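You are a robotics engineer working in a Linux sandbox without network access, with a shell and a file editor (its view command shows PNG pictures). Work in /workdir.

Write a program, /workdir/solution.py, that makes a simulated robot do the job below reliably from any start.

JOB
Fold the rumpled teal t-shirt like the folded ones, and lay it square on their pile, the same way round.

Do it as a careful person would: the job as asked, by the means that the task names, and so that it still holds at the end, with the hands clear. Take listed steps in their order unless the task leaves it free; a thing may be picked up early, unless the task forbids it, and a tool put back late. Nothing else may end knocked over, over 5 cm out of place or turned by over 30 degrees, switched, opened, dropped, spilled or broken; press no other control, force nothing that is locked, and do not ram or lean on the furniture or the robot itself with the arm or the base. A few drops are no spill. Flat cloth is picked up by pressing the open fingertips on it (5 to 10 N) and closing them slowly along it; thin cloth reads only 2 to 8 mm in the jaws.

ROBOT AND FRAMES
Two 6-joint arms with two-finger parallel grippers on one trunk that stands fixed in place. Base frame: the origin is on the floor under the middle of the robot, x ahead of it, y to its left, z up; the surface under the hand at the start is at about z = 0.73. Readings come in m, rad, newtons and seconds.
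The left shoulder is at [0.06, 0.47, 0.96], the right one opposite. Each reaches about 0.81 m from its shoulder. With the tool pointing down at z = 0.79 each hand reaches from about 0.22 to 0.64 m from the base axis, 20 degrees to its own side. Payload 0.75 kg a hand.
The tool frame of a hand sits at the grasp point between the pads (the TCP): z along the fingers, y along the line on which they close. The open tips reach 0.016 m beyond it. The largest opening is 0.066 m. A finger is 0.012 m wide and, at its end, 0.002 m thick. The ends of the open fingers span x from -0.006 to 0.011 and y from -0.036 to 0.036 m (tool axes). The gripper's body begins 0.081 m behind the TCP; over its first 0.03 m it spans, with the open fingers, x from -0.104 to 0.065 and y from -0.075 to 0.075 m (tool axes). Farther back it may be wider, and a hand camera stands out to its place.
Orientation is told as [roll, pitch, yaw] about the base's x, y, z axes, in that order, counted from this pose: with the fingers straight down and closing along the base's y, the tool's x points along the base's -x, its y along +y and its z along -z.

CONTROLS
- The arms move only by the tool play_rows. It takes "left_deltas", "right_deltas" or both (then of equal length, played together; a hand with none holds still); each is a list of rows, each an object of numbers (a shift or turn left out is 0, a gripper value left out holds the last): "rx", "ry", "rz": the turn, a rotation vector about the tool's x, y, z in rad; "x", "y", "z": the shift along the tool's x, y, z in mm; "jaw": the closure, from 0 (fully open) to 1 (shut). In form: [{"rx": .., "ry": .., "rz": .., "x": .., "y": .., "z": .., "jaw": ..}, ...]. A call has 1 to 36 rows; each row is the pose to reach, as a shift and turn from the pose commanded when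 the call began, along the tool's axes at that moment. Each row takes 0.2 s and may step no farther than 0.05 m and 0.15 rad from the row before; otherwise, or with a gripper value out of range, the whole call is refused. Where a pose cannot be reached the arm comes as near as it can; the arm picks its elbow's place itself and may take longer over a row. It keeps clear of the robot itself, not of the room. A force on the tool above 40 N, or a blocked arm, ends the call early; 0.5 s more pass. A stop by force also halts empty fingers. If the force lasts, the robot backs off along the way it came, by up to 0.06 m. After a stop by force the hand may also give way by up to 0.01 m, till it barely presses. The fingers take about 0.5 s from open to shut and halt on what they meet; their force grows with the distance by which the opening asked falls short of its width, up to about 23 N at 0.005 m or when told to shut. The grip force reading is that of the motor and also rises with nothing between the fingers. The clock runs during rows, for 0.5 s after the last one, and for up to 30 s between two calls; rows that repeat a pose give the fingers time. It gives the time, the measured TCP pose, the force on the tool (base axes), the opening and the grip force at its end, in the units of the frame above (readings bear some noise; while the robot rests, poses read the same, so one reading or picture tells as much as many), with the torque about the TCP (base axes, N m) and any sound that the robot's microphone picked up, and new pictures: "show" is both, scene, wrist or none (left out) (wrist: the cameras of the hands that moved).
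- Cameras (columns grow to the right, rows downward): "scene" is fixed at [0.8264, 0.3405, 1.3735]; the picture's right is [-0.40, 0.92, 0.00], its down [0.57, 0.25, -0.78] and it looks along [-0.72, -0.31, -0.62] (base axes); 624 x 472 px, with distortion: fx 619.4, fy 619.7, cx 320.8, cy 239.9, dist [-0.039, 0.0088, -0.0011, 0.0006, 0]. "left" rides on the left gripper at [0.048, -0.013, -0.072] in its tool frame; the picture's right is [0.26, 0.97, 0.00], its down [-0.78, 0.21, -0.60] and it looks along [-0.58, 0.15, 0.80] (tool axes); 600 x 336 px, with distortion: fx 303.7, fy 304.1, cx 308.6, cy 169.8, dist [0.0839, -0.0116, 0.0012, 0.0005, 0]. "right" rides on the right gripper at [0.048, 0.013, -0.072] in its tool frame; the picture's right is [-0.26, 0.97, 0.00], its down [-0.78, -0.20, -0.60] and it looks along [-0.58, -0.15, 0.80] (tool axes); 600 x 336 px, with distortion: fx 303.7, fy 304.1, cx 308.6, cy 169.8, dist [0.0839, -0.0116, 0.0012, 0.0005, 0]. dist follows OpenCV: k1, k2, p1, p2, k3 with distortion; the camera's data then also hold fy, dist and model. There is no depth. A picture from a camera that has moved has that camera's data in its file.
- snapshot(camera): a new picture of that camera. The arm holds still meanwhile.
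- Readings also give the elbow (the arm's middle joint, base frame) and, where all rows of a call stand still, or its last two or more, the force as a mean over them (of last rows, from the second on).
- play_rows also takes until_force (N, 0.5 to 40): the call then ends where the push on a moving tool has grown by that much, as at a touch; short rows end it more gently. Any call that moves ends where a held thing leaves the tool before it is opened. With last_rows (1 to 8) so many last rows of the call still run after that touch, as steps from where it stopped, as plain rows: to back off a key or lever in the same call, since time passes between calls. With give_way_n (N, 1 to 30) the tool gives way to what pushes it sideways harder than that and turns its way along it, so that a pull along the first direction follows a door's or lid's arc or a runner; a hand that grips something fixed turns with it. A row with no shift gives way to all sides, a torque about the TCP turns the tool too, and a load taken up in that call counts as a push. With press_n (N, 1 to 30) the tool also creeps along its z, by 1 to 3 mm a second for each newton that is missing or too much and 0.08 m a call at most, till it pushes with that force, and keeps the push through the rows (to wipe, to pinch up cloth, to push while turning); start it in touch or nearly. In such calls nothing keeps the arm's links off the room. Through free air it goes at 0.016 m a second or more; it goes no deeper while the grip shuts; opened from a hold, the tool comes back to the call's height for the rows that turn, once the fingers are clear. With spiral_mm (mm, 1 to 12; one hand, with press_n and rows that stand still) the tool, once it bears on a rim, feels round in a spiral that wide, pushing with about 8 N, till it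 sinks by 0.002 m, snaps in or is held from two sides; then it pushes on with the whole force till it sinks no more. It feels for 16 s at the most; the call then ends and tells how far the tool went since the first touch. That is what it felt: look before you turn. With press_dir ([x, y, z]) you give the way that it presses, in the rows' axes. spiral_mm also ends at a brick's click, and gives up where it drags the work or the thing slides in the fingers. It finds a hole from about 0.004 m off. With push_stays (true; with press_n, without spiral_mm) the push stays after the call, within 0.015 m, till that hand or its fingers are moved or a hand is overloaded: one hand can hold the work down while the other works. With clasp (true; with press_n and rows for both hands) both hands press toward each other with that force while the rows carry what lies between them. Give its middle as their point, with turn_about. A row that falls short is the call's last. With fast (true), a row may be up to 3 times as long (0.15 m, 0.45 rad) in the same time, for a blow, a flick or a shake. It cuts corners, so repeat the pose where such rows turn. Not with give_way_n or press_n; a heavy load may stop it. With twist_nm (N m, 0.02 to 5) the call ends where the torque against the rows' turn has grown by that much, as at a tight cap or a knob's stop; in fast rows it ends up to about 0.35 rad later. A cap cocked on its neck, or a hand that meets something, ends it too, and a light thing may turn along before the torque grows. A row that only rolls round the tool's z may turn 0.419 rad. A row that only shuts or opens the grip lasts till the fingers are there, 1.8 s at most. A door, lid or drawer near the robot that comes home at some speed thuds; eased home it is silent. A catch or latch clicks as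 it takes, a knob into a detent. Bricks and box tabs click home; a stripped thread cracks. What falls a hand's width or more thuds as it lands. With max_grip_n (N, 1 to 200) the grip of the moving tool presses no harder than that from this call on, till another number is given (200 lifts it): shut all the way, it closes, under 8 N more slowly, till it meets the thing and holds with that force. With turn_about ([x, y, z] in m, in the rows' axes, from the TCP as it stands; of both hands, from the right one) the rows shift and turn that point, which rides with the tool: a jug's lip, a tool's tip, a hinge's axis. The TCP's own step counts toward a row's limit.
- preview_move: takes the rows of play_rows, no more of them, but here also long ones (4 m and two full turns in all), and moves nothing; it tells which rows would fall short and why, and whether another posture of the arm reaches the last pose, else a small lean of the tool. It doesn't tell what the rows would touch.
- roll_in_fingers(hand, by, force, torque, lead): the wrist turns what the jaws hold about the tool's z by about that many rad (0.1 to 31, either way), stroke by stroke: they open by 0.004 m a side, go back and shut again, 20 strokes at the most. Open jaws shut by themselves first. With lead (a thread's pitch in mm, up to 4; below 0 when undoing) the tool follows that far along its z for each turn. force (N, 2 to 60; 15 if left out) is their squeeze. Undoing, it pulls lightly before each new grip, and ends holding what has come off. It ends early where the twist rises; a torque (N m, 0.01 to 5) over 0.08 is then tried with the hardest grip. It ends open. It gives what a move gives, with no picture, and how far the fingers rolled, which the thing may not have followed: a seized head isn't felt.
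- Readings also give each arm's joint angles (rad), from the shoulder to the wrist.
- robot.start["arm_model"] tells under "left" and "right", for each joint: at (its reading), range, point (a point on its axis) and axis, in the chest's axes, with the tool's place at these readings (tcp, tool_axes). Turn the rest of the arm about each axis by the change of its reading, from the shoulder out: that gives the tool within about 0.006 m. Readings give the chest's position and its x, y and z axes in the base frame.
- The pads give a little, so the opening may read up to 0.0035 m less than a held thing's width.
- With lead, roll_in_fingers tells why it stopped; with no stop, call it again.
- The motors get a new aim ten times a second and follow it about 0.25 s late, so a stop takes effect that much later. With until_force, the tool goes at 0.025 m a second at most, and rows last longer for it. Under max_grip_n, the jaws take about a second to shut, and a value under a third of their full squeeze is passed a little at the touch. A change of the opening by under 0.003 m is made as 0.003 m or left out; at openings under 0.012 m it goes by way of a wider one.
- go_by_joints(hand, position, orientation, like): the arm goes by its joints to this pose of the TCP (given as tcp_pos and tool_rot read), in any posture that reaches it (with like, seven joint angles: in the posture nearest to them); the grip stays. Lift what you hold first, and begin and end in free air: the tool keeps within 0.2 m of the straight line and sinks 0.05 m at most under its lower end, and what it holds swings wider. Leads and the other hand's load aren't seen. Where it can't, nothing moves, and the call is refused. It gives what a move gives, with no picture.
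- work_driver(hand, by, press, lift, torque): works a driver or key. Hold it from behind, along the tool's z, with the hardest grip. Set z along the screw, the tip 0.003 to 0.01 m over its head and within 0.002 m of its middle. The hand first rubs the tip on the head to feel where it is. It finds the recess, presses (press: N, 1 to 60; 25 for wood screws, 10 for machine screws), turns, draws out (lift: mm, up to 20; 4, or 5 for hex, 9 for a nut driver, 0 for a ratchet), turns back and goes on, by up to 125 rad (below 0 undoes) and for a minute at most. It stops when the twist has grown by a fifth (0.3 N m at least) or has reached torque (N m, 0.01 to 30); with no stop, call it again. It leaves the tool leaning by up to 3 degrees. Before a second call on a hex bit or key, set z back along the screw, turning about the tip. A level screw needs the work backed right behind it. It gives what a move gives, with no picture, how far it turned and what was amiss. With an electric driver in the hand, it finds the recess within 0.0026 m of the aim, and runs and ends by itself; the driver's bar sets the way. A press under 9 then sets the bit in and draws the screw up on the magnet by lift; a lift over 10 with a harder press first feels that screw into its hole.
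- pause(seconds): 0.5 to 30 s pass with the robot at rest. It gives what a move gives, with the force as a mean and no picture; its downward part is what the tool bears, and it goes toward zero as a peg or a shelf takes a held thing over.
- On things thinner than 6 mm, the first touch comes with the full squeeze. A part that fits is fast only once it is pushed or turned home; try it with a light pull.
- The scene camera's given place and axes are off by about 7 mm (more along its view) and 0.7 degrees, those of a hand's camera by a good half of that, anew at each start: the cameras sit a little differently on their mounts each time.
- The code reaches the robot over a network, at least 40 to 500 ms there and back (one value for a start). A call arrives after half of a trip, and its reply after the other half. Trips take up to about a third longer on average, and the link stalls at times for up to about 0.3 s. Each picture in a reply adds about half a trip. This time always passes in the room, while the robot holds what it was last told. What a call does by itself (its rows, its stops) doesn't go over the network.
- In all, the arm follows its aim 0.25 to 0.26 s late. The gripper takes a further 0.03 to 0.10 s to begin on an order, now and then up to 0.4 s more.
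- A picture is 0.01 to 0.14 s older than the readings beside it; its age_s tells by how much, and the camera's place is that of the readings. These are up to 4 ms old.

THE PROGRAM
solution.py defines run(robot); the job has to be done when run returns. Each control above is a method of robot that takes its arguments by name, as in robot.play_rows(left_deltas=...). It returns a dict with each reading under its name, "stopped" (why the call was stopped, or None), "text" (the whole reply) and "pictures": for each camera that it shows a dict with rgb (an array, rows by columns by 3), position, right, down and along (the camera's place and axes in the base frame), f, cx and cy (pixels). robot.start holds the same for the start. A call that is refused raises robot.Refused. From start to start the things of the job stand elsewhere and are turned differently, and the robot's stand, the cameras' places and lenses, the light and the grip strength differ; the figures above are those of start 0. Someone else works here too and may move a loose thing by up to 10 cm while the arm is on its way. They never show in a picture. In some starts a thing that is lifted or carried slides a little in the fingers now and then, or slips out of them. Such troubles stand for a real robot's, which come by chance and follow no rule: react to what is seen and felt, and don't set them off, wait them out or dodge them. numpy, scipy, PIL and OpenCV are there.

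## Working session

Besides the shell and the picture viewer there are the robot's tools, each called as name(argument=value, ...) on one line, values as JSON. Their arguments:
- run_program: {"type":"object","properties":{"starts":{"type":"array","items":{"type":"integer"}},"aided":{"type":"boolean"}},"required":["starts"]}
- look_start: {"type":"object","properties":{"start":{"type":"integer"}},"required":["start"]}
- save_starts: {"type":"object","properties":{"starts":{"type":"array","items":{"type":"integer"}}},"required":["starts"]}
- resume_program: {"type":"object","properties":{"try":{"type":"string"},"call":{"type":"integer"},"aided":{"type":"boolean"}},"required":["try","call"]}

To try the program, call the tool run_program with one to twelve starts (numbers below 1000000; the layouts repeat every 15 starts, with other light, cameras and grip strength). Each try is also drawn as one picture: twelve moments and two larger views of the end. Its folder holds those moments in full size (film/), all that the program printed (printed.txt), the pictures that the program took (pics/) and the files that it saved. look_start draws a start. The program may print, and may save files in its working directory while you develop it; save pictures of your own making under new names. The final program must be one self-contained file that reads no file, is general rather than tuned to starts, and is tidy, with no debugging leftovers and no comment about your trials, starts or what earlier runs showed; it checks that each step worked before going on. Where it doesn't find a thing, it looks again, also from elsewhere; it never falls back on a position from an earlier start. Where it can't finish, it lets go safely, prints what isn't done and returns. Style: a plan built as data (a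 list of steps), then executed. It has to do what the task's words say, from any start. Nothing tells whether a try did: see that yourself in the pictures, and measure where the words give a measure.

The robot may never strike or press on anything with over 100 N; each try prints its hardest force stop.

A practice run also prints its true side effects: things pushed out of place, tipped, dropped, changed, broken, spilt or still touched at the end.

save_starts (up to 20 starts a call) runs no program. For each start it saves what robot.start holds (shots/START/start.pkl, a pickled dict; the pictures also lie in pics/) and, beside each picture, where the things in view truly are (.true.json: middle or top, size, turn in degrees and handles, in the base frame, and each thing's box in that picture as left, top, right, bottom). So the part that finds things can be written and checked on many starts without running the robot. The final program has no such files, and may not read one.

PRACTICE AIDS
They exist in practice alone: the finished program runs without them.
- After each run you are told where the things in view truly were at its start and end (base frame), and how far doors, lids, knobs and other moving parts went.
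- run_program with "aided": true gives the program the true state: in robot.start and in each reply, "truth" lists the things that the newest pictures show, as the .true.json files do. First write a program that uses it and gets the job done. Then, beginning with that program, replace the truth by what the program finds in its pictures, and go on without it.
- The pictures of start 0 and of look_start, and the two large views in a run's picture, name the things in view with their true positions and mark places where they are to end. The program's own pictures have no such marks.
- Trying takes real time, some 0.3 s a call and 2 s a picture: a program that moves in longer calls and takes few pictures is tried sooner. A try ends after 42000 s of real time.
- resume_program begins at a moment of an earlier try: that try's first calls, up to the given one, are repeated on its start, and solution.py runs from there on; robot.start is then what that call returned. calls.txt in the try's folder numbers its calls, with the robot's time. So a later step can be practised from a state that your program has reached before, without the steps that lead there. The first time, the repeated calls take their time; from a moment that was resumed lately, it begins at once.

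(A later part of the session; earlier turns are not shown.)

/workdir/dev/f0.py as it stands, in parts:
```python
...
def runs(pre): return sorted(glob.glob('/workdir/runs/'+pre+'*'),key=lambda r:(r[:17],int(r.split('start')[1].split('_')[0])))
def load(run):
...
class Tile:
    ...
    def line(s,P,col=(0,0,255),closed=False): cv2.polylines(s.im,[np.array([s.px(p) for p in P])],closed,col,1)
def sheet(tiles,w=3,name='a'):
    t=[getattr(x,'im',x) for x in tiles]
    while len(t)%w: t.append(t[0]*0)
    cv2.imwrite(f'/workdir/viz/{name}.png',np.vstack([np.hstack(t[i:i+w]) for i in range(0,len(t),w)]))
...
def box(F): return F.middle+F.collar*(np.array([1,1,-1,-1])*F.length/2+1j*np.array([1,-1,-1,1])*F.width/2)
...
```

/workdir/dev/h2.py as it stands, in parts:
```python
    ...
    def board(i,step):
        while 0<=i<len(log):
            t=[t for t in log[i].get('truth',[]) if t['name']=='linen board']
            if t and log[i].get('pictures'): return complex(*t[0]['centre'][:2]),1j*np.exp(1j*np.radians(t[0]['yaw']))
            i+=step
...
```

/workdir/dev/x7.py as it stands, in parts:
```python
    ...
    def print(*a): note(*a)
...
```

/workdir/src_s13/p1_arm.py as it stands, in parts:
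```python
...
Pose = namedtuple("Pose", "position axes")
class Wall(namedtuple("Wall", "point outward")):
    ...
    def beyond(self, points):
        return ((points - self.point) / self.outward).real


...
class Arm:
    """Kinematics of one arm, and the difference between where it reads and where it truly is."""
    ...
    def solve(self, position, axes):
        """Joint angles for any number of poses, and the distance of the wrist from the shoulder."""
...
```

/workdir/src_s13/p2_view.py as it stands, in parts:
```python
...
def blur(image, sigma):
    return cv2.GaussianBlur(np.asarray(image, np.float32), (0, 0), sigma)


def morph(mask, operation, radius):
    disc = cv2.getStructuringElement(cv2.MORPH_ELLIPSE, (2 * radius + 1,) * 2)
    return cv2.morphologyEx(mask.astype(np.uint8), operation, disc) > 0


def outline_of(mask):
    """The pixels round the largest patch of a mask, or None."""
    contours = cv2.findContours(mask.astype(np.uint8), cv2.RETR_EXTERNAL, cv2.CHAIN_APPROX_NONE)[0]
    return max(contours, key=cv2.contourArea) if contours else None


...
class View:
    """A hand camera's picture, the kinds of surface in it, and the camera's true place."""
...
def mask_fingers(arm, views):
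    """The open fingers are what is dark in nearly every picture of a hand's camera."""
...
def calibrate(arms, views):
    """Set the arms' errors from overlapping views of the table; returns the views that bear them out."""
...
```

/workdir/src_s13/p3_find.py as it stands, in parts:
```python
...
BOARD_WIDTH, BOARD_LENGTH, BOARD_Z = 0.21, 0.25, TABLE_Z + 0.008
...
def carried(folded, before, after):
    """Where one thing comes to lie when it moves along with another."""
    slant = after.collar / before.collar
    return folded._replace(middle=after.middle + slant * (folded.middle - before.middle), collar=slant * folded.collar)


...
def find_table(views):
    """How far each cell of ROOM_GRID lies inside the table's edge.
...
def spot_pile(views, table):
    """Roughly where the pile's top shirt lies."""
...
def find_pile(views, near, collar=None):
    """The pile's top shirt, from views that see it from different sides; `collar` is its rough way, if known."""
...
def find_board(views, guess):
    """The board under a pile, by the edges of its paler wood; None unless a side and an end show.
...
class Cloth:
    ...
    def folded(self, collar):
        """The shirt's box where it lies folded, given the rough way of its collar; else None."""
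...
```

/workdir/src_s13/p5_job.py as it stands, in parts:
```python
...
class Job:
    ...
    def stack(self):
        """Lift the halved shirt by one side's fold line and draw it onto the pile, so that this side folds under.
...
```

run_program(starts=[200,201,202,203,204,205,206,207,208,209,210,211])

```text
start 200: the program ran to its end; ended at 611 s after 151 calls; force stops 0; side effects: none; picture: runs/048_start200/film.png
truly, at the start (base frame, m): small teal t-shirt middle [0.391, 0.019, 0.762], its own corners (two of the hem, then the upper outer ends) [[0.316, -0.006, 0.731], [0.384, 0.02, 0.731], [0.465, -0.064, 0.731], [0.319, 0.079, 0.731]], the middle of its top edge [0.478, 0.018, 0.735], 21% lying open; folded orange t-shirt middle [0.378, -0.513, 0.769], turned -88.0 degrees; folded yellow t-shirt middle [0.388, -0.508, 0.748], turned -91.0 degrees; linen board middle [0.383, -0.508, 0.734], turned -89.0 degrees
truly, at the end (base frame, m): small teal t-shirt middle [0.385, -0.518, 0.792], its own corners (two of the hem, then the upper outer ends) [[0.461, -0.477, 0.789], [0.474, -0.551, 0.782], [0.412, -0.498, 0.783], [0.391, -0.479, 0.788]], the middle of its top edge [0.498, -0.506, 0.781], 30% lying open
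truly, parts that move: coffee mill drawer slides from 0 (shut) to 70 (open) mm: -0 at the start, -0 to -0 on the way, -0 at the end
shake it out until its hem shows
lay it flat and face up
fold it in half
draw the pile within reach of both hands
lay it on the pile with one side folded under
fold the other side under
pat it flat
slide the pile back to its place
Done: the shirt lies folded on the pile.

start 201: the program ran to its end; ended at 656 s after 170 calls; force stops 1, the hardest at 40 N; side effects: none; picture: runs/048_start201/film.png
truly, at the start (base frame, m): small teal t-shirt middle [0.402, 0.015, 0.762], its own corners (two of the hem, then the upper outer ends) [[0.325, 0.035, 0.731], [0.396, 0.02, 0.731], [0.419, -0.094, 0.731], [0.373, 0.105, 0.731]], the middle of its top edge [0.475, -0.032, 0.735], 21% lying open; folded orange t-shirt middle [0.381, -0.511, 0.769], turned -91.0 degrees; folded yellow t-shirt middle [0.391, -0.509, 0.748], turned -94.0 degrees; linen board middle [0.386, -0.507, 0.734], turned -92.0 degrees
truly, at the end (base frame, m): small teal t-shirt middle [0.38, -0.508, 0.791], its own corners (two of the hem, then the upper outer ends) [[0.466, -0.473, 0.781], [0.451, -0.525, 0.783], [0.409, -0.472, 0.78], [0.397, -0.456, 0.781]], the middle of its top edge [0.497, -0.499, 0.78], 30% lying open
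shake it out until its hem shows
lay it flat and face up
fold it in half
draw the pile within reach of both hands
lay it on the pile with one side folded under
fold the other side under
pat it flat
slide the pile back to its place
Done: the shirt lies folded on the pile.

start 202: the program ran to its end; ended at 742 s after 177 calls; force stops 0; side effects: none; picture: runs/048_start202/film.png
truly, at the start (base frame, m): small teal t-shirt middle [0.47, -0.016, 0.762], its own corners (two of the hem, then the upper outer ends) [[0.445, -0.091, 0.731], [0.464, -0.021, 0.731], [0.58, -0.005, 0.731], [0.378, -0.039, 0.731]], the middle of its top edge [0.521, 0.054, 0.735], 21% lying open
truly, at the end (base frame, m): small teal t-shirt middle [0.776, -0.386, 0.792], its own corners (two of the hem, then the upper outer ends) [[0.826, -0.297, 0.781], [0.862, -0.361, 0.789], [0.809, -0.403, 0.78], [0.794, -0.377, 0.787]], the middle of its top edge [0.859, -0.311, 0.781], 29% lying open; pepper mill middle [0.523, 0.537, 0.96], turned 45.0 degrees
truly, parts that move: coffee mill drawer slides from 0 (shut) to 70 (open) mm: -0 at the start, -0 to -0 on the way, -0 at the end; pepper mill crank turns from 0 (shut) to 360 (open) degrees: 0 at the start, 0 to 0 on the way, 0 at the end
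shake it out until its hem shows
lay it flat and face up
lay it flat and face up
fold it in half
draw the pile within reach of both hands
lay it on the pile with one side folded under
fold the other side under
pat it flat
slide the pile back to its place
Done: the shirt lies folded on the pile.

start 203: the program ran to its end; ended at 580 s after 155 calls; force stops 0; side effects: none; picture: runs/048_start203/film.png
truly, at the start (base frame, m): small teal t-shirt middle [0.351, 0.192, 0.762], its own corners (two of the hem, then the upper outer ends) [[0.275, 0.168, 0.731], [0.343, 0.194, 0.731], [0.422, 0.108, 0.731], [0.279, 0.253, 0.731]], the middle of its top edge [0.437, 0.19, 0.735], 21% lying open; folded orange t-shirt middle [0.37, -0.31, 0.769], turned -89.0 degrees; folded yellow t-shirt middle [0.38, -0.305, 0.748], turned -91.0 degrees; linen board middle [0.375, -0.305, 0.734], turned -90.0 degrees
truly, at the end (base frame, m): small teal t-shirt middle [0.378, -0.312, 0.791], its own corners (two of the hem, then the upper outer ends) [[0.461, -0.257, 0.781], [0.463, -0.326, 0.781], [0.391, -0.28, 0.781], [0.385, -0.264, 0.781]], the middle of its top edge [0.489, -0.295, 0.781], 29% lying open; folded orange t-shirt middle [0.381, -0.314, 0.769], turned -80.0 degrees
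truly, parts that move: coffee mill drawer slides from 0 (shut) to 70 (open) mm: -0 at the start, -0 to -0 on the way, -0 at the end
shake it out until its hem shows
lay it flat and face up
fold it in half
draw the pile within reach of both hands
lay it on the pile with one side folded under
fold the other side under
pat it flat
slide the pile back to its place
Done: the shirt lies folded on the pile.

start 204: the program ran to its end; ended at 655 s after 158 calls; force stops 0; side effects: none; picture: runs/048_start204/film.png
truly, at the start (base frame, m): small teal t-shirt middle [0.415, 0.014, 0.762], its own corners (two of the hem, then the upper outer ends) [[0.336, 0.024, 0.731], [0.409, 0.018, 0.731], [0.445, -0.093, 0.731], [0.375, 0.1, 0.731]], the middle of its top edge [0.493, -0.024, 0.735], 21% lying open; folded orange t-shirt middle [0.375, -0.509, 0.769], turned -94.0 degrees; folded yellow t-shirt middle [0.385, -0.51, 0.748], turned -96.0 degrees; linen board middle [0.38, -0.505, 0.734], turned -95.0 degrees
truly, at the end (base frame, m): small teal t-shirt middle [0.381, -0.514, 0.794], its own corners (two of the hem, then the upper outer ends) [[0.391, -0.474, 0.781], [0.443, -0.557, 0.797], [0.398, -0.481, 0.78], [0.425, -0.477, 0.786]], the middle of its top edge [0.5, -0.51, 0.781], 31% lying open
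truly, parts that move: coffee mill drawer slides from 0 (shut) to 70 (open) mm: -0 at the start, -0 to -0 on the way, -0 at the end
shake it out until its hem shows
lay it flat and face up
fold it in half
draw the pile within reach of both hands
lay it on the pile with one side folded under
fold the other side under
pat it flat
slide the pile back to its place
Done: the shirt lies folded on the pile.

start 205: the program ran to its end; ended at 639 s after 167 calls; force stops 2, the hardest at 42 N; side effects: none; picture: runs/048_start205/film.png
truly, at the start (base frame, m): small teal t-shirt middle [0.43, 0.09, 0.762], its own corners (two of the hem, then the upper outer ends) [[0.356, 0.119, 0.731], [0.426, 0.096, 0.731], [0.436, -0.02, 0.731], [0.412, 0.183, 0.731]], the middle of its top edge [0.498, 0.036, 0.735], 21% lying open; folded orange t-shirt middle [0.479, -0.411, 0.769], turned -93.0 degrees; folded yellow t-shirt middle [0.489, -0.411, 0.748], turned -95.0 degrees
truly, at the end (base frame, m): small teal t-shirt middle [0.458, -0.415, 0.793], its own corners (two of the hem, then the upper outer ends) [[0.48, -0.334, 0.784], [0.539, -0.436, 0.786], [0.515, -0.385, 0.781], [0.489, -0.337, 0.79]], the middle of its top edge [0.585, -0.407, 0.781], 31% lying open
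shake it out until its hem shows
lay it flat and face up
fold it in half
draw the pile within reach of both hands
lay it on the pile with one side folded under
fold the other side under
pat it flat
slide the pile back to its place
Done: the shirt lies folded on the pile.

start 206: the program ran to its end; ended at 702 s after 166 calls; force stops 0; side effects: none; picture: runs/048_start206/film.png
truly, at the start (base frame, m): small teal t-shirt middle [0.495, 0.141, 0.762], its own corners (two of the hem, then the upper outer ends) [[0.424, 0.105, 0.731], [0.487, 0.142, 0.731], [0.58, 0.07, 0.731], [0.414, 0.19, 0.731]], the middle of its top edge [0.581, 0.153, 0.735], 21% lying open; folded orange t-shirt middle [0.442, -0.314, 0.769], turned -91.0 degrees; folded yellow t-shirt middle [0.452, -0.313, 0.748], turned -94.0 degrees; linen board middle [0.448, -0.31, 0.734], turned -92.0 degrees
truly, at the end (base frame, m): small teal t-shirt middle [0.45, -0.314, 0.793], its own corners (two of the hem, then the upper outer ends) [[0.511, -0.295, 0.791], [0.538, -0.36, 0.781], [0.474, -0.289, 0.782], [0.49, -0.271, 0.781]], the middle of its top edge [0.567, -0.324, 0.781], 30% lying open
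bring the shirt within reach of both hands
shake it out until its hem shows
lay it flat and face up
fold it in half
draw the pile within reach of both hands
lay it on the pile with one side folded under
fold the other side under
pat it flat
slide the pile back to its place
Done: the shirt lies folded on the pile.

start 207: the program ran to its end; ended at 694 s after 165 calls; force stops 0; side effects: none; picture: runs/048_start207/film.png
truly, at the start (base frame, m): small teal t-shirt middle [0.343, -0.004, 0.762], its own corners (two of the hem, then the upper outer ends) [[0.264, 0.002, 0.731], [0.337, 0.0, 0.731], [0.379, -0.109, 0.731], [0.299, 0.079, 0.731]], the middle of its top edge [0.423, -0.038, 0.735], 20% lying open; folded orange t-shirt middle [0.378, -0.515, 0.769], turned -90.0 degrees; folded yellow t-shirt middle [0.388, -0.512, 0.748], turned -93.0 degrees; linen board middle [0.383, -0.51, 0.734], turned -92.0 degrees
truly, at the end (base frame, m): small teal t-shirt middle [0.379, -0.521, 0.792], its own corners (two of the hem, then the upper outer ends) [[0.453, -0.488, 0.782], [0.445, -0.553, 0.785], [0.386, -0.485, 0.78], [0.425, -0.505, 0.788]], the middle of its top edge [0.501, -0.535, 0.78], 30% lying open
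shake it out until its hem shows
lay it flat and face up
fold it in half
draw the pile within reach of both hands
lay it on the pile with one side folded under
fold the other side under
pat it flat
slide the pile back to its place
Done: the shirt lies folded on the pile.

start 208: the program ran to its end; ended at 585 s after 158 calls; force stops 0; side effects: none; picture: runs/048_start208/film.png
truly, at the start (base frame, m): small teal t-shirt middle [0.343, 0.196, 0.762], its own corners (two of the hem, then the upper outer ends) [[0.263, 0.198, 0.731], [0.336, 0.2, 0.731], [0.384, 0.094, 0.731], [0.294, 0.277, 0.731]], the middle of its top edge [0.425, 0.167, 0.735], 21% lying open; folded orange t-shirt middle [0.379, -0.308, 0.769], turned -90.0 degrees; folded yellow t-shirt middle [0.389, -0.305, 0.748], turned -93.0 degrees; linen board middle [0.384, -0.304, 0.734], turned -91.0 degrees
truly, at the end (base frame, m): small teal t-shirt middle [0.37, -0.315, 0.793], its own corners (two of the hem, then the upper outer ends) [[0.448, -0.291, 0.788], [0.448, -0.323, 0.781], [0.372, -0.282, 0.786], [0.415, -0.292, 0.788]], the middle of its top edge [0.494, -0.317, 0.78], 30% lying open
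truly, parts that move: coffee mill drawer slides from 0 (shut) to 70 (open) mm: -0 at the start, -0 to -0 on the way, -0 at the end; pepper mill crank turns from 0 (shut) to 360 (open) degrees: 0 at the start, 0 to 0 on the way, 0 at the end
shake it out until its hem shows
lay it flat and face up
fold it in half
draw the pile within reach of both hands
lay it on the pile with one side folded under
fold the other side under
pat it flat
slide the pile back to its place
Done: the shirt lies folded on the pile.

start 209: the program ran to its end; ended at 621 s after 153 calls; force stops 0; side effects: none; picture: runs/048_start209/film.png
truly, at the start (base frame, m): small teal t-shirt middle [0.448, -0.113, 0.762], its own corners (two of the hem, then the upper outer ends) [[0.377, -0.147, 0.731], [0.441, -0.113, 0.731], [0.531, -0.186, 0.731], [0.368, -0.063, 0.731]], the middle of its top edge [0.534, -0.102, 0.735], 21% lying open; folded orange t-shirt middle [0.423, -0.559, 0.769], turned -90.0 degrees; folded yellow t-shirt middle [0.433, -0.557, 0.748], turned -93.0 degrees; linen board middle [0.428, -0.555, 0.734], turned -91.0 degrees
truly, at the end (base frame, m): small teal t-shirt middle [0.435, -0.563, 0.792], its own corners (two of the hem, then the upper outer ends) [[0.504, -0.527, 0.786], [0.509, -0.58, 0.787], [0.463, -0.528, 0.785], [0.459, -0.522, 0.787]], the middle of its top edge [0.559, -0.547, 0.782], 30% lying open
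truly, parts that move: pepper mill crank turns from 0 (shut) to 360 (open) degrees: 0 at the start, 0 to 0 on the way, 0 at the end
shake it out until its hem shows
lay it flat and face up
fold it in half
draw the pile within reach of both hands
lay it on the pile with one side folded under
fold the other side under
pat it flat
slide the pile back to its place
Done: the shirt lies folded on the pile.

start 210: the program ran to its end; ended at 712 s after 160 calls; force stops 0; side effects: none; picture: runs/048_start210/film.png
truly, at the start (base frame, m): small teal t-shirt middle [0.417, 0.136, 0.762], its own corners (two of the hem, then the upper outer ends) [[0.346, 0.1, 0.731], [0.409, 0.137, 0.731], [0.502, 0.066, 0.731], [0.335, 0.184, 0.731]], the middle of its top edge [0.503, 0.15, 0.735], 20% lying open
truly, at the end (base frame, m): small teal t-shirt middle [0.791, -0.242, 0.789], its own corners (two of the hem, then the upper outer ends) [[0.826, -0.144, 0.785], [0.885, -0.227, 0.784], [0.797, -0.229, 0.783], [0.827, -0.215, 0.785]], the middle of its top edge [0.876, -0.165, 0.777], 31% lying open
truly, parts that move: coffee mill drawer slides from 0 (shut) to 70 (open) mm: -0 at the start, -0 to -0 on the way, -0 at the end
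shake it out until its hem shows
lay it flat and face up
fold it in half
draw the pile within reach of both hands
lay it on the pile with one side folded under
fold the other side under
pat it flat
slide the pile back to its place
Done: the shirt lies folded on the pile.

start 211: the program ran to its end; ended at 512 s after 138 calls; force stops 0; side effects: none; picture: runs/048_start211/film.png
truly, at the start (base frame, m): small teal t-shirt middle [0.434, 0.141, 0.762], its own corners (two of the hem, then the upper outer ends) [[0.355, 0.149, 0.731], [0.428, 0.145, 0.731], [0.468, 0.035, 0.731], [0.392, 0.225, 0.731]], the middle of its top edge [0.514, 0.105, 0.735], 21% lying open; folded orange t-shirt middle [0.421, -0.362, 0.769], turned -91.0 degrees
truly, at the end (base frame, m): small teal t-shirt middle [0.42, -0.368, 0.793], its own corners (two of the hem, then the upper outer ends) [[0.498, -0.339, 0.785], [0.505, -0.381, 0.781], [0.432, -0.329, 0.784], [0.455, -0.344, 0.789]], the middle of its top edge [0.534, -0.372, 0.781], 29% lying open
truly, parts that move: coffee mill drawer slides from 0 (shut) to 70 (open) mm: -0 at the start, -0 to -0 on the way, -0 at the end
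shake it out until its hem shows
lay it flat and face up
fold it in half
draw the pile within reach of both hands
lay it on the pile with one side folded under
fold the other side under
pat it flat
slide the pile back to its place
Done: the shirt lies folded on the pile.
```

View /workdir/runs/048_start203/film.png

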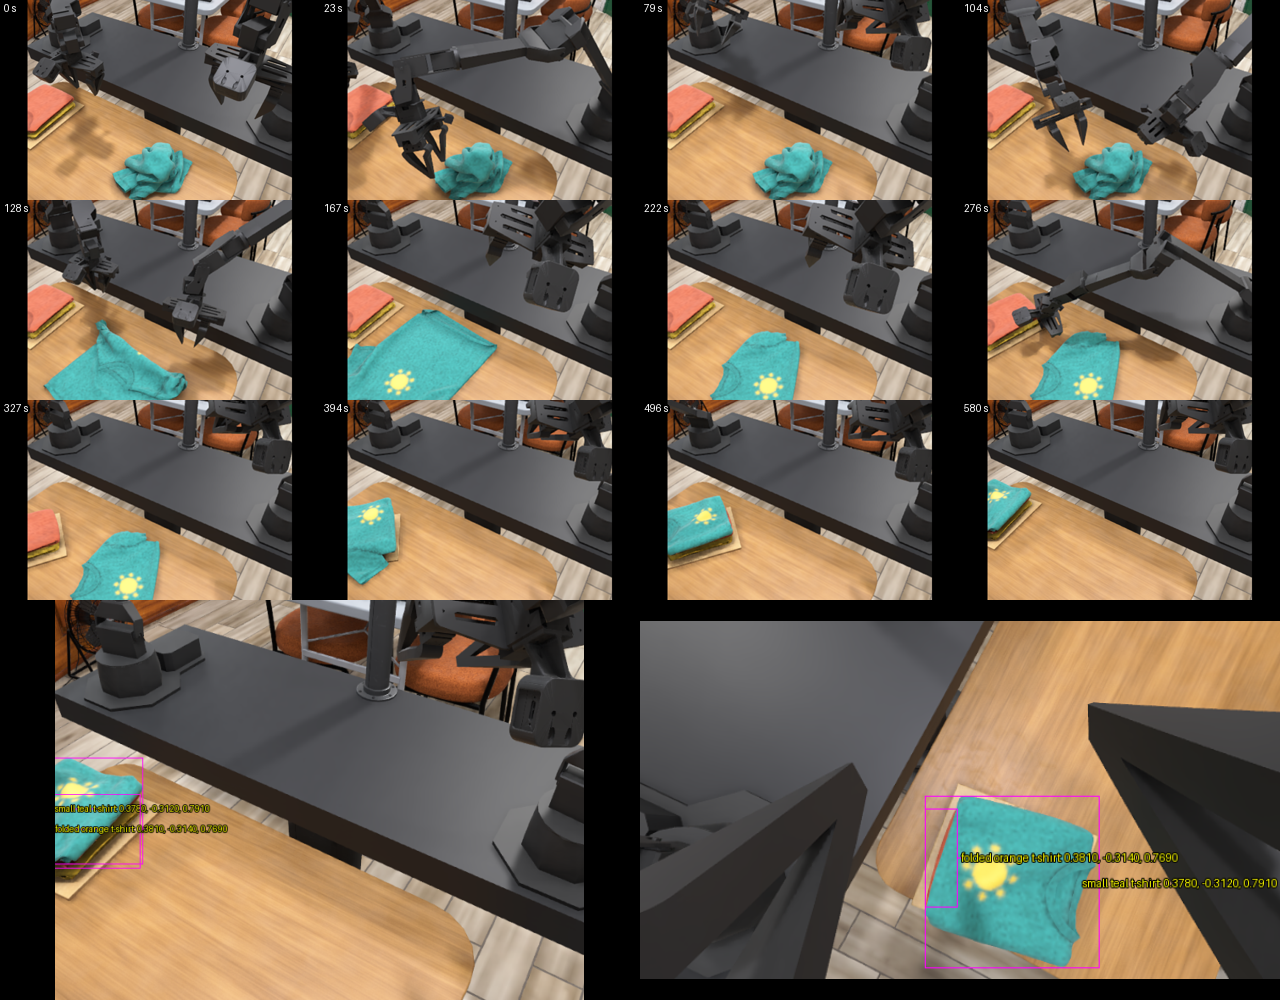

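```bash
cd /workdir; ls runs/048_start203 runs/048_start203/film; ls runs/048_start203/pics | tail -24; cat runs/048_start203/pics/$(ls runs/048_start203/pics | grep json | tail -1); tail -5 runs/048_start203/calls.txt; cat dev/n6.py
```

```text
runs/048_start203:
calls.txt
film
film.png
pics
printed.txt
solution.py

runs/048_start203/film:
00_0s.png
01_23s.png
02_79s.png
03_104s.png
04_128s.png
05_167s.png
06_222s.png
07_276s.png
08_327s.png
09_394s.png
10_496s.png
11_580s.png
165_right.json
165_right.png
166_right.json
166_right.png
167_right.json
167_right.png
176_right.json
176_right.png
177_right.json
177_right.png
178_right.json
178_right.png
185_right.json
185_right.png
186_right.json
186_right.png
187_right.json
187_right.png
188_right.json
188_right.png
189_right.json
189_right.png
190_right.json
190_right.png
{"position": [0.376, -0.176, 1.2968], "right": [0.6727, -0.7299, 0.1214], "down": [-0.7381, -0.6502, 0.1801], "along": [-0.0526, -0.2107, -0.9761], "f": 303.7, "cx": 308.6, "cy": 169.8, "fy": 304.1, "dist": [0.0839, -0.0116, 0.0012, 0.0005, 0], "model": "radial", "age_s": 0.022}151 564.8 s play_rows
152 569.9 s play_rows
153 573.7 s play_rows
154 576.4 s play_rows
155 580.0 s play_rows
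# raw wrist pictures of the look after the tuck (K=1) or the last (K=-1)
exec(open('/workdir/dev/f0.py').read())
import re
T=[]
for r in [r for p in sys.argv[1].split(',') for r in runs(p)]:
    marks=[int(m[1]) for l in open(r+'/notes.txt') for m in [re.match(r'\s+\[(\d+)\] \d+min(.*(pkg|off).*)',l)] if m]; i=marks[int(os.environ.get('K',-1))]
    for j in range(i-2,i+1):
        o=pickle.load(open(r+f'/log/{j:04d}.pkl','rb'))
        for p in list((o.get('pictures') or {}).values())[-1:]:
            im=np.ascontiguousarray(p['rgb'][:,50:550,::-1]); cv2.putText(im,f"{r[-3:]} {teal(o) and teal(o)['top_z']}",(5,18),0,0.6,(255,255,255),2); T.append(im)
sheet(T,3)
```

```bash
cd /workdir; cat > dev/q1.py <<'EOF'
# last close wrist pictures of plain runs, cropped round the teal shirt: q1.py PREFIX first count [name]
exec(open('/workdir/dev/f0.py').read())
T=[]
for r in runs(sys.argv[1])[int(sys.argv[2]):][:int(sys.argv[3])]:
    P=sorted(glob.glob(r+'/pics/*.png'))[-3:]
    for f in P:
        im=cv2.imread(f); b,g,rr=np.moveaxis(blur(im,1)+4,-1,0)
        c=outline_of(morph((np.log(rr/g)<-0.22)&(g>45)&(np.log(b/g)<0.1),cv2.MORPH_OPEN,2)); (x,y),rad=cv2.minEnclosingCircle(c); h=rad*1.3
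        M=np.array([[130/h,0,130-x*130/h],[0,130/h,130-y*130/h]]); t=cv2.warpAffine(im,M,(260,260),flags=cv2.INTER_CUBIC)
        cv2.putText(t,r.split('start')[1],(5,18),0,0.6,(255,255,255),2); T.append(t)
sheet(T,6,sys.argv[4] if len(sys.argv)>4 else 'a')
EOF
python dev/q1.py 048 0 12
```

```text
(no output)
```

View /workdir/viz/a.png

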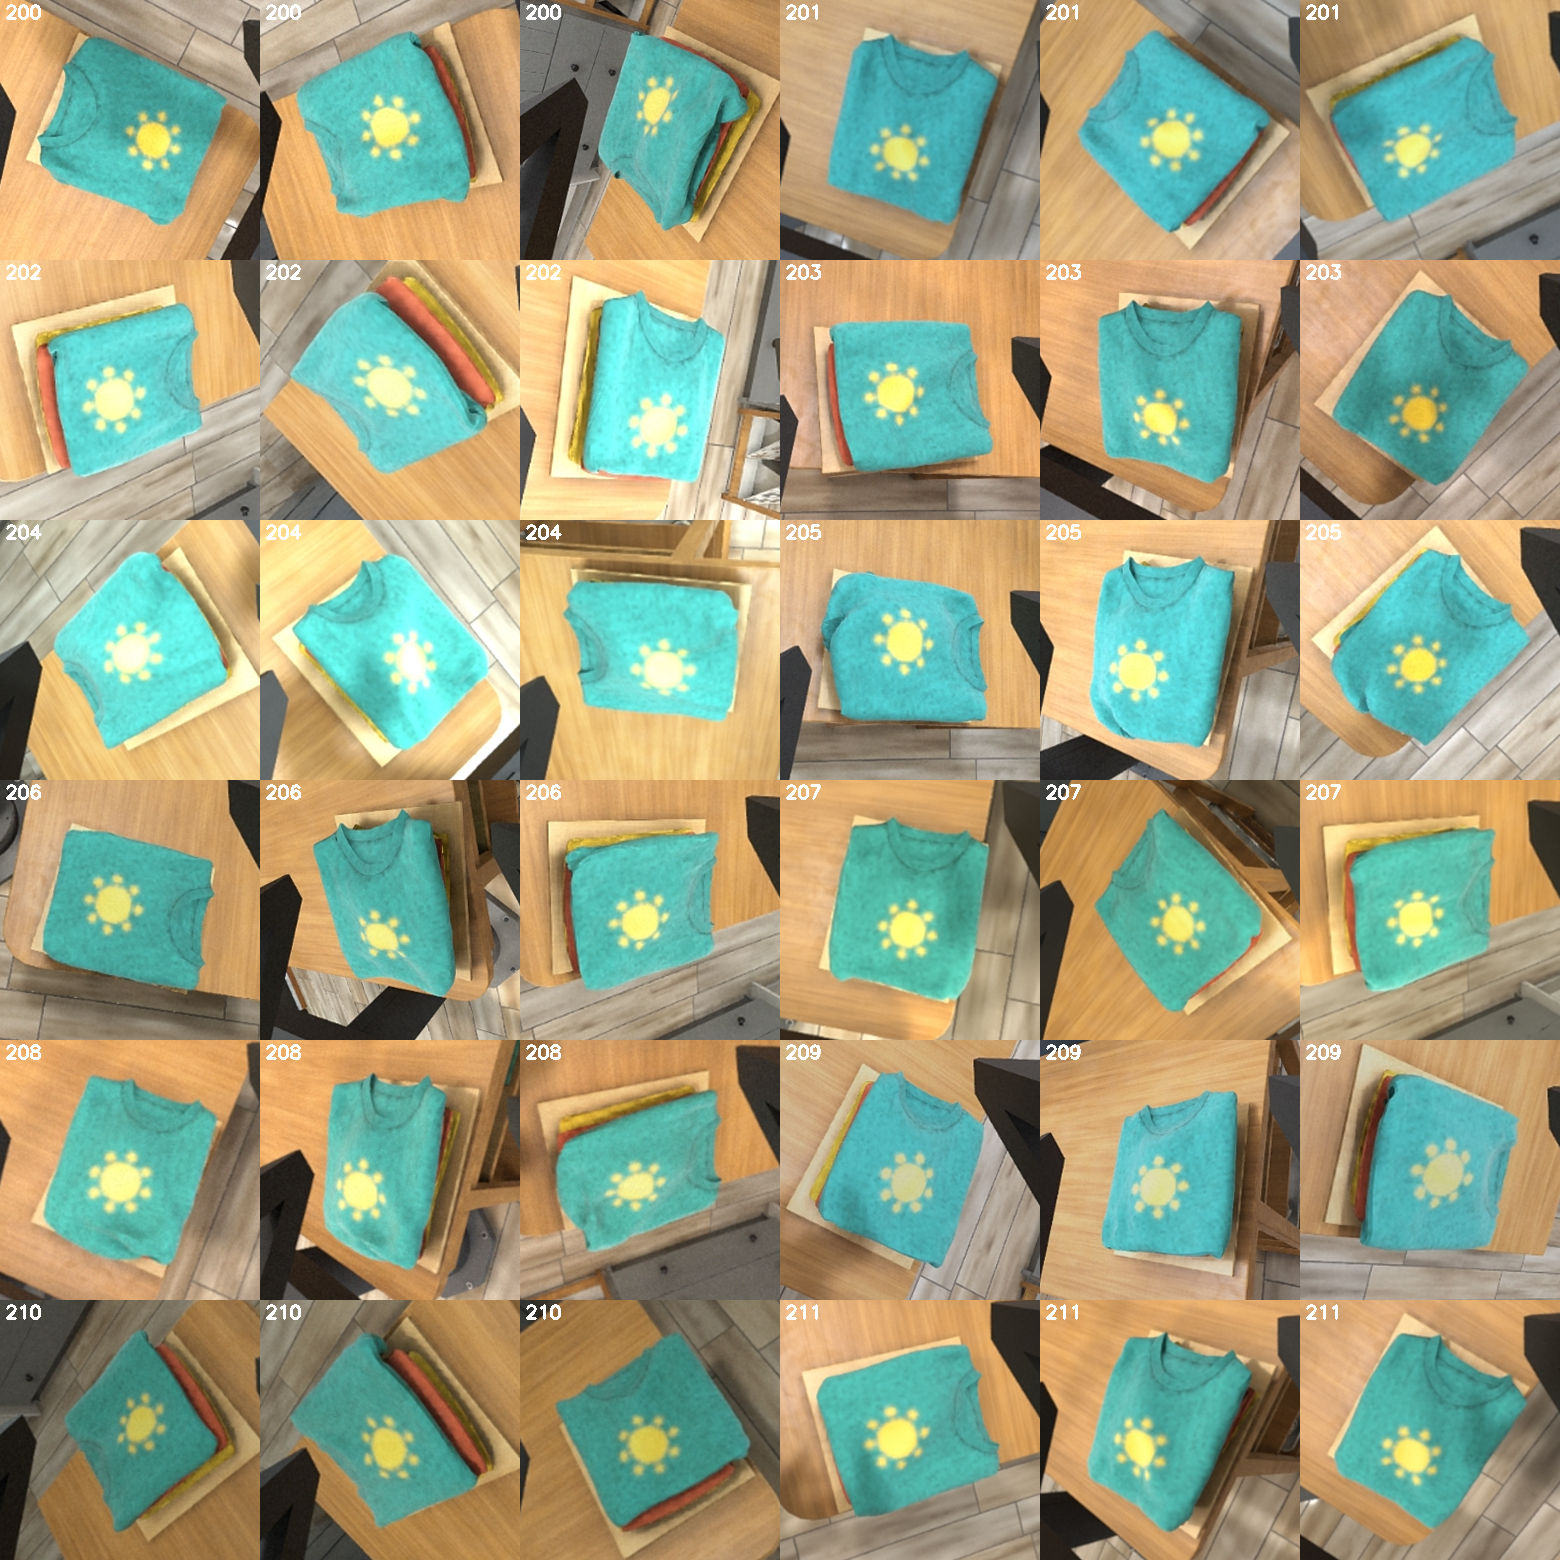

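```bash
cd /workdir; ls runs/048_start203/pics | grep png | head -40 | tr '\n' ' '; cat dev/j3.py; cat runs/048_start203/printed.txt | head; ls runs/048_start203/../ | grep 048
```

```text
000_left.png 000_right.png 000_scene.png 001_left.png 001_right.png 002_left.png 002_right.png 004_left.png 004_right.png 005_left.png 005_right.png 006_left.png 006_right.png 008_left.png 008_right.png 009_left.png 009_right.png 010_left.png 010_right.png 012_left.png 012_right.png 013_left.png 013_right.png 015_left.png 015_right.png 016_left.png 016_right.png 018_left.png 018_right.png 022_right.png 023_right.png 025_right.png 027_left.png 027_right.png 029_left.png 029_right.png 030_left.png 030_right.png 033_left.png 033_right.png # last look of each run, collar up in the TRUE frame of the orange shirt, with true corners; RUNS [size cols] [raw]
exec(open('/workdir/dev/f0.py').read())
import re
def tile(r,log,views,i,N,raw=False):
    tr={x['name']:x for o in log[:i+1] for x in o.get('truth',[])}; O,T=tr['folded orange t-shirt'],tr['small teal t-shirt']
    P=Folded(complex(*O['centre'][:2]),np.exp(1j*np.radians(O['yaw']+90)),0.189,0.229,0.78); V=views(*range(i-2,i+1))[-3:]
    t=Tile(V,P.middle,0.17*1.45,0.797,int(N*1.45),''); t.line(box(P),(0,0,255),True); n=t.n
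    for d in (-0.025,0.025): t.line(box(P._replace(width=P.width+2*d,length=P.length+2*d)),(200,200,200),True)
    t.dot(np.array([complex(*p[:2]) for p in T['corners']]),(0,0,0),3); t.dot(complex(*T['neck'][:2]),(255,0,0),3); t.dot(np.array([complex(*p[:2]) for p in T['own_corners']]),(255,0,255),2)
    C=Cloth(V,0.798); t.line(C.outline,(255,255,255),True); L=(C.outline-P.middle)/P.collar*1000
    M=cv2.getRotationMatrix2D((n/2,n/2),-np.degrees(np.angle(P.collar)),1); M[:,2]-=(n-N)/2
    im=cv2.warpAffine(t.im,M,(N,N)); cv2.putText(im,f'{r[14:17]}_{r.split("start")[1]} [{i}] top {T["top_z"]}',(5,18),0,0.5,(255,255,255),2)
    e=(L.real.min()+114.5,L.real.max()-114.5,L.imag.min()+94.5,L.imag.max()-94.5)
    cv2.putText(im,'hem %.0f neck %.0f R %.0f L %.0f'%(-e[0],e[1],-e[2],e[3]),(5,N-8),0,0.5,(255,255,255),2)
    return [im]+([cv2.resize(np.ascontiguousarray(v.rgb[:,132:468,::-1]),(N,N),interpolation=cv2.INTER_CUBIC) for v in V] if raw else [])
if __name__=='__main__':
    T=[]; N=int(sys.argv[2]); which=[int(k) for k in os.environ.get('K','-1').split(',')]
    for r in [r for p in sys.argv[1].split(',') for r in runs(p)]:
        log,arms,views=load(r); marks=[int(m[1]) for l in open(r+'/notes.txt') for m in [re.match(r'\s+\[(\d+)\] \d+min(.*(pkg|off).*)',l)] if m]
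        for k in which:
            if -len(marks)<=k<len(marks): T+=tile(r,log,views,marks[k],N,len(sys.argv)>4)
    sheet(T,int(sys.argv[3]))
shake it out until its hem shows
lay it flat and face up
fold it in half
draw the pile within reach of both hands
lay it on the pile with one side folded under
fold the other side under
pat it flat
slide the pile back to its place
Done: the shirt lies folded on the pile.
048_start200
048_start201
048_start202
048_start203
048_start204
048_start205
048_start206
048_start207
048_start208
048_start209
048_start210
048_start211
```

```bash
cd /workdir; cat > dev/q2.py <<'EOF'
# rebuild the views of plain runs, calibrate again and measure the final fold against the pile: q2.py PREFIX first count name
exec(open('/workdir/dev/f0.py').read())
import json,re
def rebuild(r):
    arms={'left':Arm('left',1),'right':Arm('right',-1)}
    F=[f for f in sorted(glob.glob(r+'/pics/*.png'),key=lambda f:(int(os.path.basename(f).split('_')[0]),f)) if 'scene' not in f and '/000_' not in f]
    def view(f):
        a=arms[f.split('_')[-1][:-4]]; p=json.load(open(f[:-3]+'json')); p['rgb']=np.ascontiguousarray(cv2.imread(f)[...,::-1]); s=a.side
        M=np.array([[0.26*s,0.97,0],[-0.78,0.205*s,-0.6],[-0.58,0.15*s,0.8]]).T; M=Rotation.from_matrix(M).as_matrix()
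        C=Rotation.from_matrix(np.stack([p['right'],p['down'],p['along']],1)).as_matrix(); A=C@M.T
        a.read=Pose(np.array(p['position'])-A@np.array([0.048,-0.013*s,-0.072]),A); a.angles=a.solve(*a.read)[0]; a.width=0.066
        return View(a,p)
    V=[view(f) for f in F[:26]]; A=list(arms.values())
    for a in A: mask_fingers(a,V)
    n=len(calibrate(A,V)); table=find_table(V)
    return F,view,table,V,n
if __name__=='__main__':
  T=[]
  for r in runs(sys.argv[1])[int(sys.argv[2]):][:int(sys.argv[3])]:
    F,view,table,V,n=rebuild(r); near=spot_pile(V,table); W=[view(f) for f in F[26:29]]
    home=find_pile(W,near); bh=find_board(W,home._replace(width=BOARD_WIDTH,length=BOARD_LENGTH)); pile,board=home,bh
    # the last three pictures in a row of one hand that show the orange top
    num=[int(os.path.basename(f).split('_')[0]) for f in F]; single=[num.count(k)==1 for k in num]
    big=[single[i] and (view(f).orange>0).sum()>5000 for i,f in enumerate(F)]
    for i in range(len(F)-3,28,-1):
        if all(big[i:i+3]):
            W=[view(f) for f in F[i:i+3]]; nr=spot_pile(W,table); p=nr is not None and find_pile(W,nr)
            b=p and find_board(W,carried(bh,home,p))
            if b and abs(p.top-home.top)<0.008 and abs(p.width-home.width)<0.01: pile,board=p,b; break
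    W=[view(f) for f in F[-3:]]; C=_Cloth(W,table,0.798); K=C.folded(home.collar)
    b=find_board(W,carried(board,pile,K)); P=carried(pile,board,b or carried(board,pile,K))._replace(width=0.189,length=0.229); N=380
    t=Tile(W,P.middle,0.17*1.45,0.798,int(N*1.45),''); t.line(box(P),(0,0,255),True); m=t.n
    for d in (-0.025,0.025): t.line(box(P._replace(width=P.width+2*d,length=P.length+2*d)),(200,200,200),True)
    t.line(C.outline,(255,255,255),True); L=(C.outline-P.middle)/P.collar*1000
    M=cv2.getRotationMatrix2D((m/2,m/2),-np.degrees(np.angle(P.collar)),1); M[:,2]-=(m-N)/2
    im=cv2.warpAffine(t.im,M,(N,N)); e=(L.real.min()+114.5,L.real.max()-114.5,L.imag.min()+94.5,L.imag.max()-94.5)
    s='hem %.0f neck %.0f R %.0f L %.0f'%(-e[0],e[1],-e[2],e[3]); cv2.putText(im,r.split('start')[1],(5,18),0,0.5,(255,255,255),2); cv2.putText(im,s,(5,N-8),0,0.5,(255,255,255),2); T.append(im)
    print(r.split('start')[1],'cal',n,s,'| size %.0fx%.0f turn %.0f out %.0f'%(K.width*1e3,K.length*1e3,np.degrees(np.angle(K.collar/P.collar)),beyond(K,C.outline).max()*1e3),
      '| ctr',np.round(C.middle,3),'board','%.0fmm %.0fdeg'%(abs(b.middle-bh.middle)*1e3,np.degrees(np.angle(b.collar/bh.collar))) if b else None,'pile %.0fmm'%(abs(P.middle-home.middle)*1e3),'rel',np.round(1e3*((pile.middle-board.middle)/board.collar-(home.middle-bh.middle)/bh.collar)),flush=True)
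  sheet(T,3,sys.argv[4])
EOF
cat > dev/q2.sh <<'EOF'
cd /workdir
(python dev/q2.py $1 0 6 a > /tmp/a.txt 2>&1 & python dev/q2.py $1 6 6 b > /tmp/b.txt 2>&1; wait); cat /tmp/a.txt /tmp/b.txt; python -c "
import cv2,numpy as np
cv2.imwrite('/workdir/viz/a.png',np.vstack([cv2.imread('/workdir/viz/a.png'),cv2.imread('/workdir/viz/b.png')]))"
EOF
time bash dev/q2.sh 048
```

```text
200 cal 26 hem 2 neck -15 R 0 L 17 | size 197x212 turn 1 out 10 | ctr (0.394-0.517j) board 12mm 1deg pile 22mm rel (10-3j)
201 cal 26 hem 2 neck -7 R -0 L 7 | size 193x221 turn -1 out 3 | ctr (0.379-0.512j) board 4mm 3deg pile 13mm rel (13-3j)
202 cal 26 hem -18 neck 4 R -8 L 9 | size 187x214 turn 0 out 1 | ctr (0.771-0.382j) board 11mm 0deg pile 17mm rel (-4-7j)
203 cal 26 hem -13 neck 2 R 2 L 6 | size 195x215 turn 0 out 3 | ctr (0.385-0.313j) board 7mm 6deg pile 12mm rel (3-3j)
204 cal 26 hem 11 neck -9 R 7 L -2 | size 191x227 turn 0 out 2 | ctr (0.391-0.51j) board 15mm 2deg pile 25mm rel (11-5j)
205 cal 26 hem 22 neck -5 R 10 L -0 | size 196x237 turn 1 out 8 | ctr (0.47-0.419j) board 4mm 1deg pile 5mm rel (8-4j)
206 cal 26 hem -1 neck 2 R 8 L -0 | size 193x225 turn 1 out 4 | ctr (0.453-0.319j) board 12mm -6deg pile 16mm rel (4+1j)
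207 cal 26 hem -0 neck -10 R 6 L 6 | size 199x216 turn -0 out 2 | ctr (0.381-0.524j) board 3mm -3deg pile 13mm rel (10-4j)
208 cal 26 hem 6 neck -0 R 3 L 1 | size 189x230 turn 1 out 6 | ctr (0.381-0.314j) board 7mm 3deg pile 7mm rel (3-0j)
209 cal 26 hem 1 neck -5 R 8 L -2 | size 192x222 turn 1 out 2 | ctr (0.436-0.564j) board 16mm 2deg pile 25mm rel (10-3j)
210 cal 26 hem -6 neck -6 R 20 L -3 | size 202x208 turn 1 out 9 | ctr (0.781-0.248j) board 6mm -3deg pile 11mm rel (5-6j)
211 cal 26 hem -7 neck -1 R -0 L 3 | size 187x218 turn -1 out 3 | ctr (0.428-0.368j) board 5mm 3deg pile 10mm rel (3-3j)
real	4m3.077s
user	6m33.086s
sys	0m8.517s
```

View /workdir/viz/a.png

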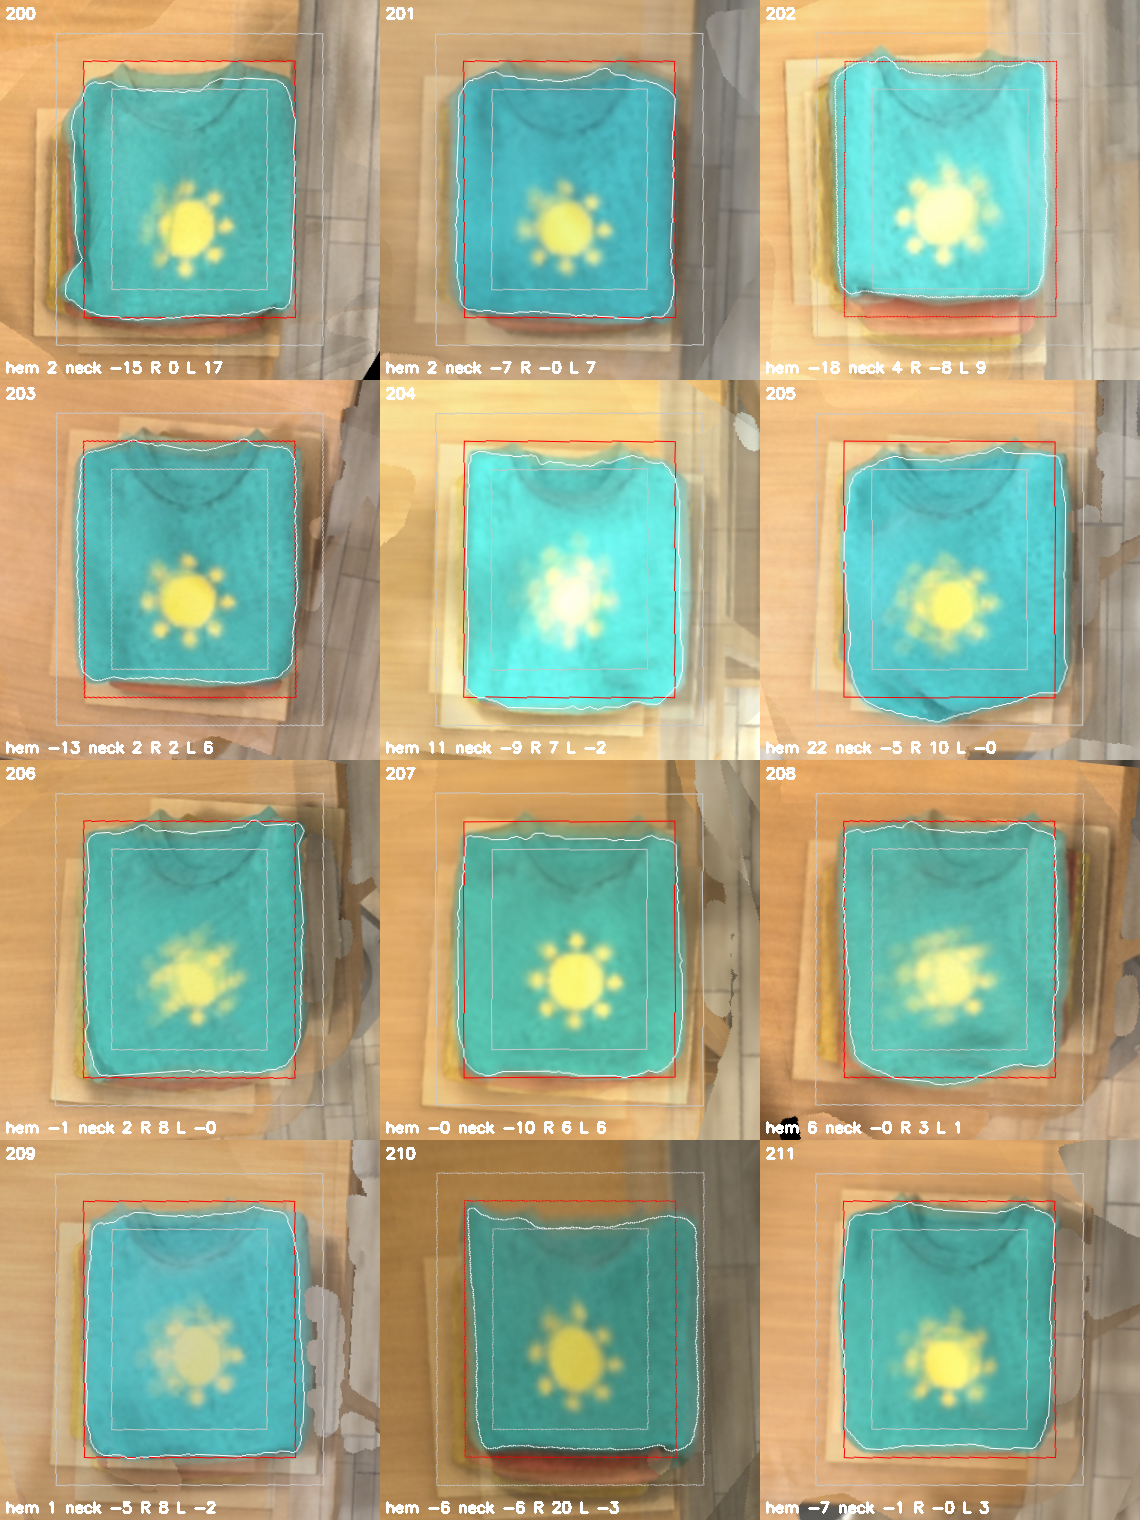

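```bash
cd /workdir; cmp solution.py runs/048_start200/solution.py && echo same
```

```text
same
```

```bash
cd /workdir; cat > dev/q3.py <<'EOF'
# single-hand pictures of plain runs from the halved shirt on, cropped round the teal: q3.py RUN,RUN count
exec(open('/workdir/dev/f0.py').read())
T=[]
for r in [r for p in sys.argv[1].split(',') for r in runs(p)]:
    F=[f for f in sorted(glob.glob(r+'/pics/*.png'),key=lambda f:(int(os.path.basename(f).split('_')[0]),f)) if 'scene' not in f]
    num=[int(os.path.basename(f).split('_')[0]) for f in F]; row=[]
    for f,k in zip(F,num):
        if num.count(k)>1: continue
        im=cv2.imread(f); b,g,rr=np.moveaxis(blur(im,1)+4,-1,0); orange=(np.log(rr/g)>np.maximum(0.33,-1.3*np.log(b/g))).sum()
        c=outline_of(morph((np.log(rr/g)<-0.22)&(g>45)&(np.log(b/g)<0.1),cv2.MORPH_OPEN,2))
        if c is None or cv2.contourArea(c)<6000 or orange>5000: continue
        (x,y),rad=cv2.minEnclosingCircle(c); h=min(rad*1.2,190)
        M=np.array([[130/h,0,130-x*130/h],[0,130/h,130-y*130/h]]); t=cv2.warpAffine(im,M,(260,260),flags=cv2.INTER_CUBIC)
        cv2.putText(t,r.split('start')[1]+' '+str(k),(5,18),0,0.6,(255,255,255),2); row.append(t)
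    row=row[:int(sys.argv[2])]; T+=row+[row[0]*0]*(-len(row)%6)
sheet(T,6)
EOF
python dev/q3.py 048_start205,048_start210,048_start200 12
```

```text
(no output)
```

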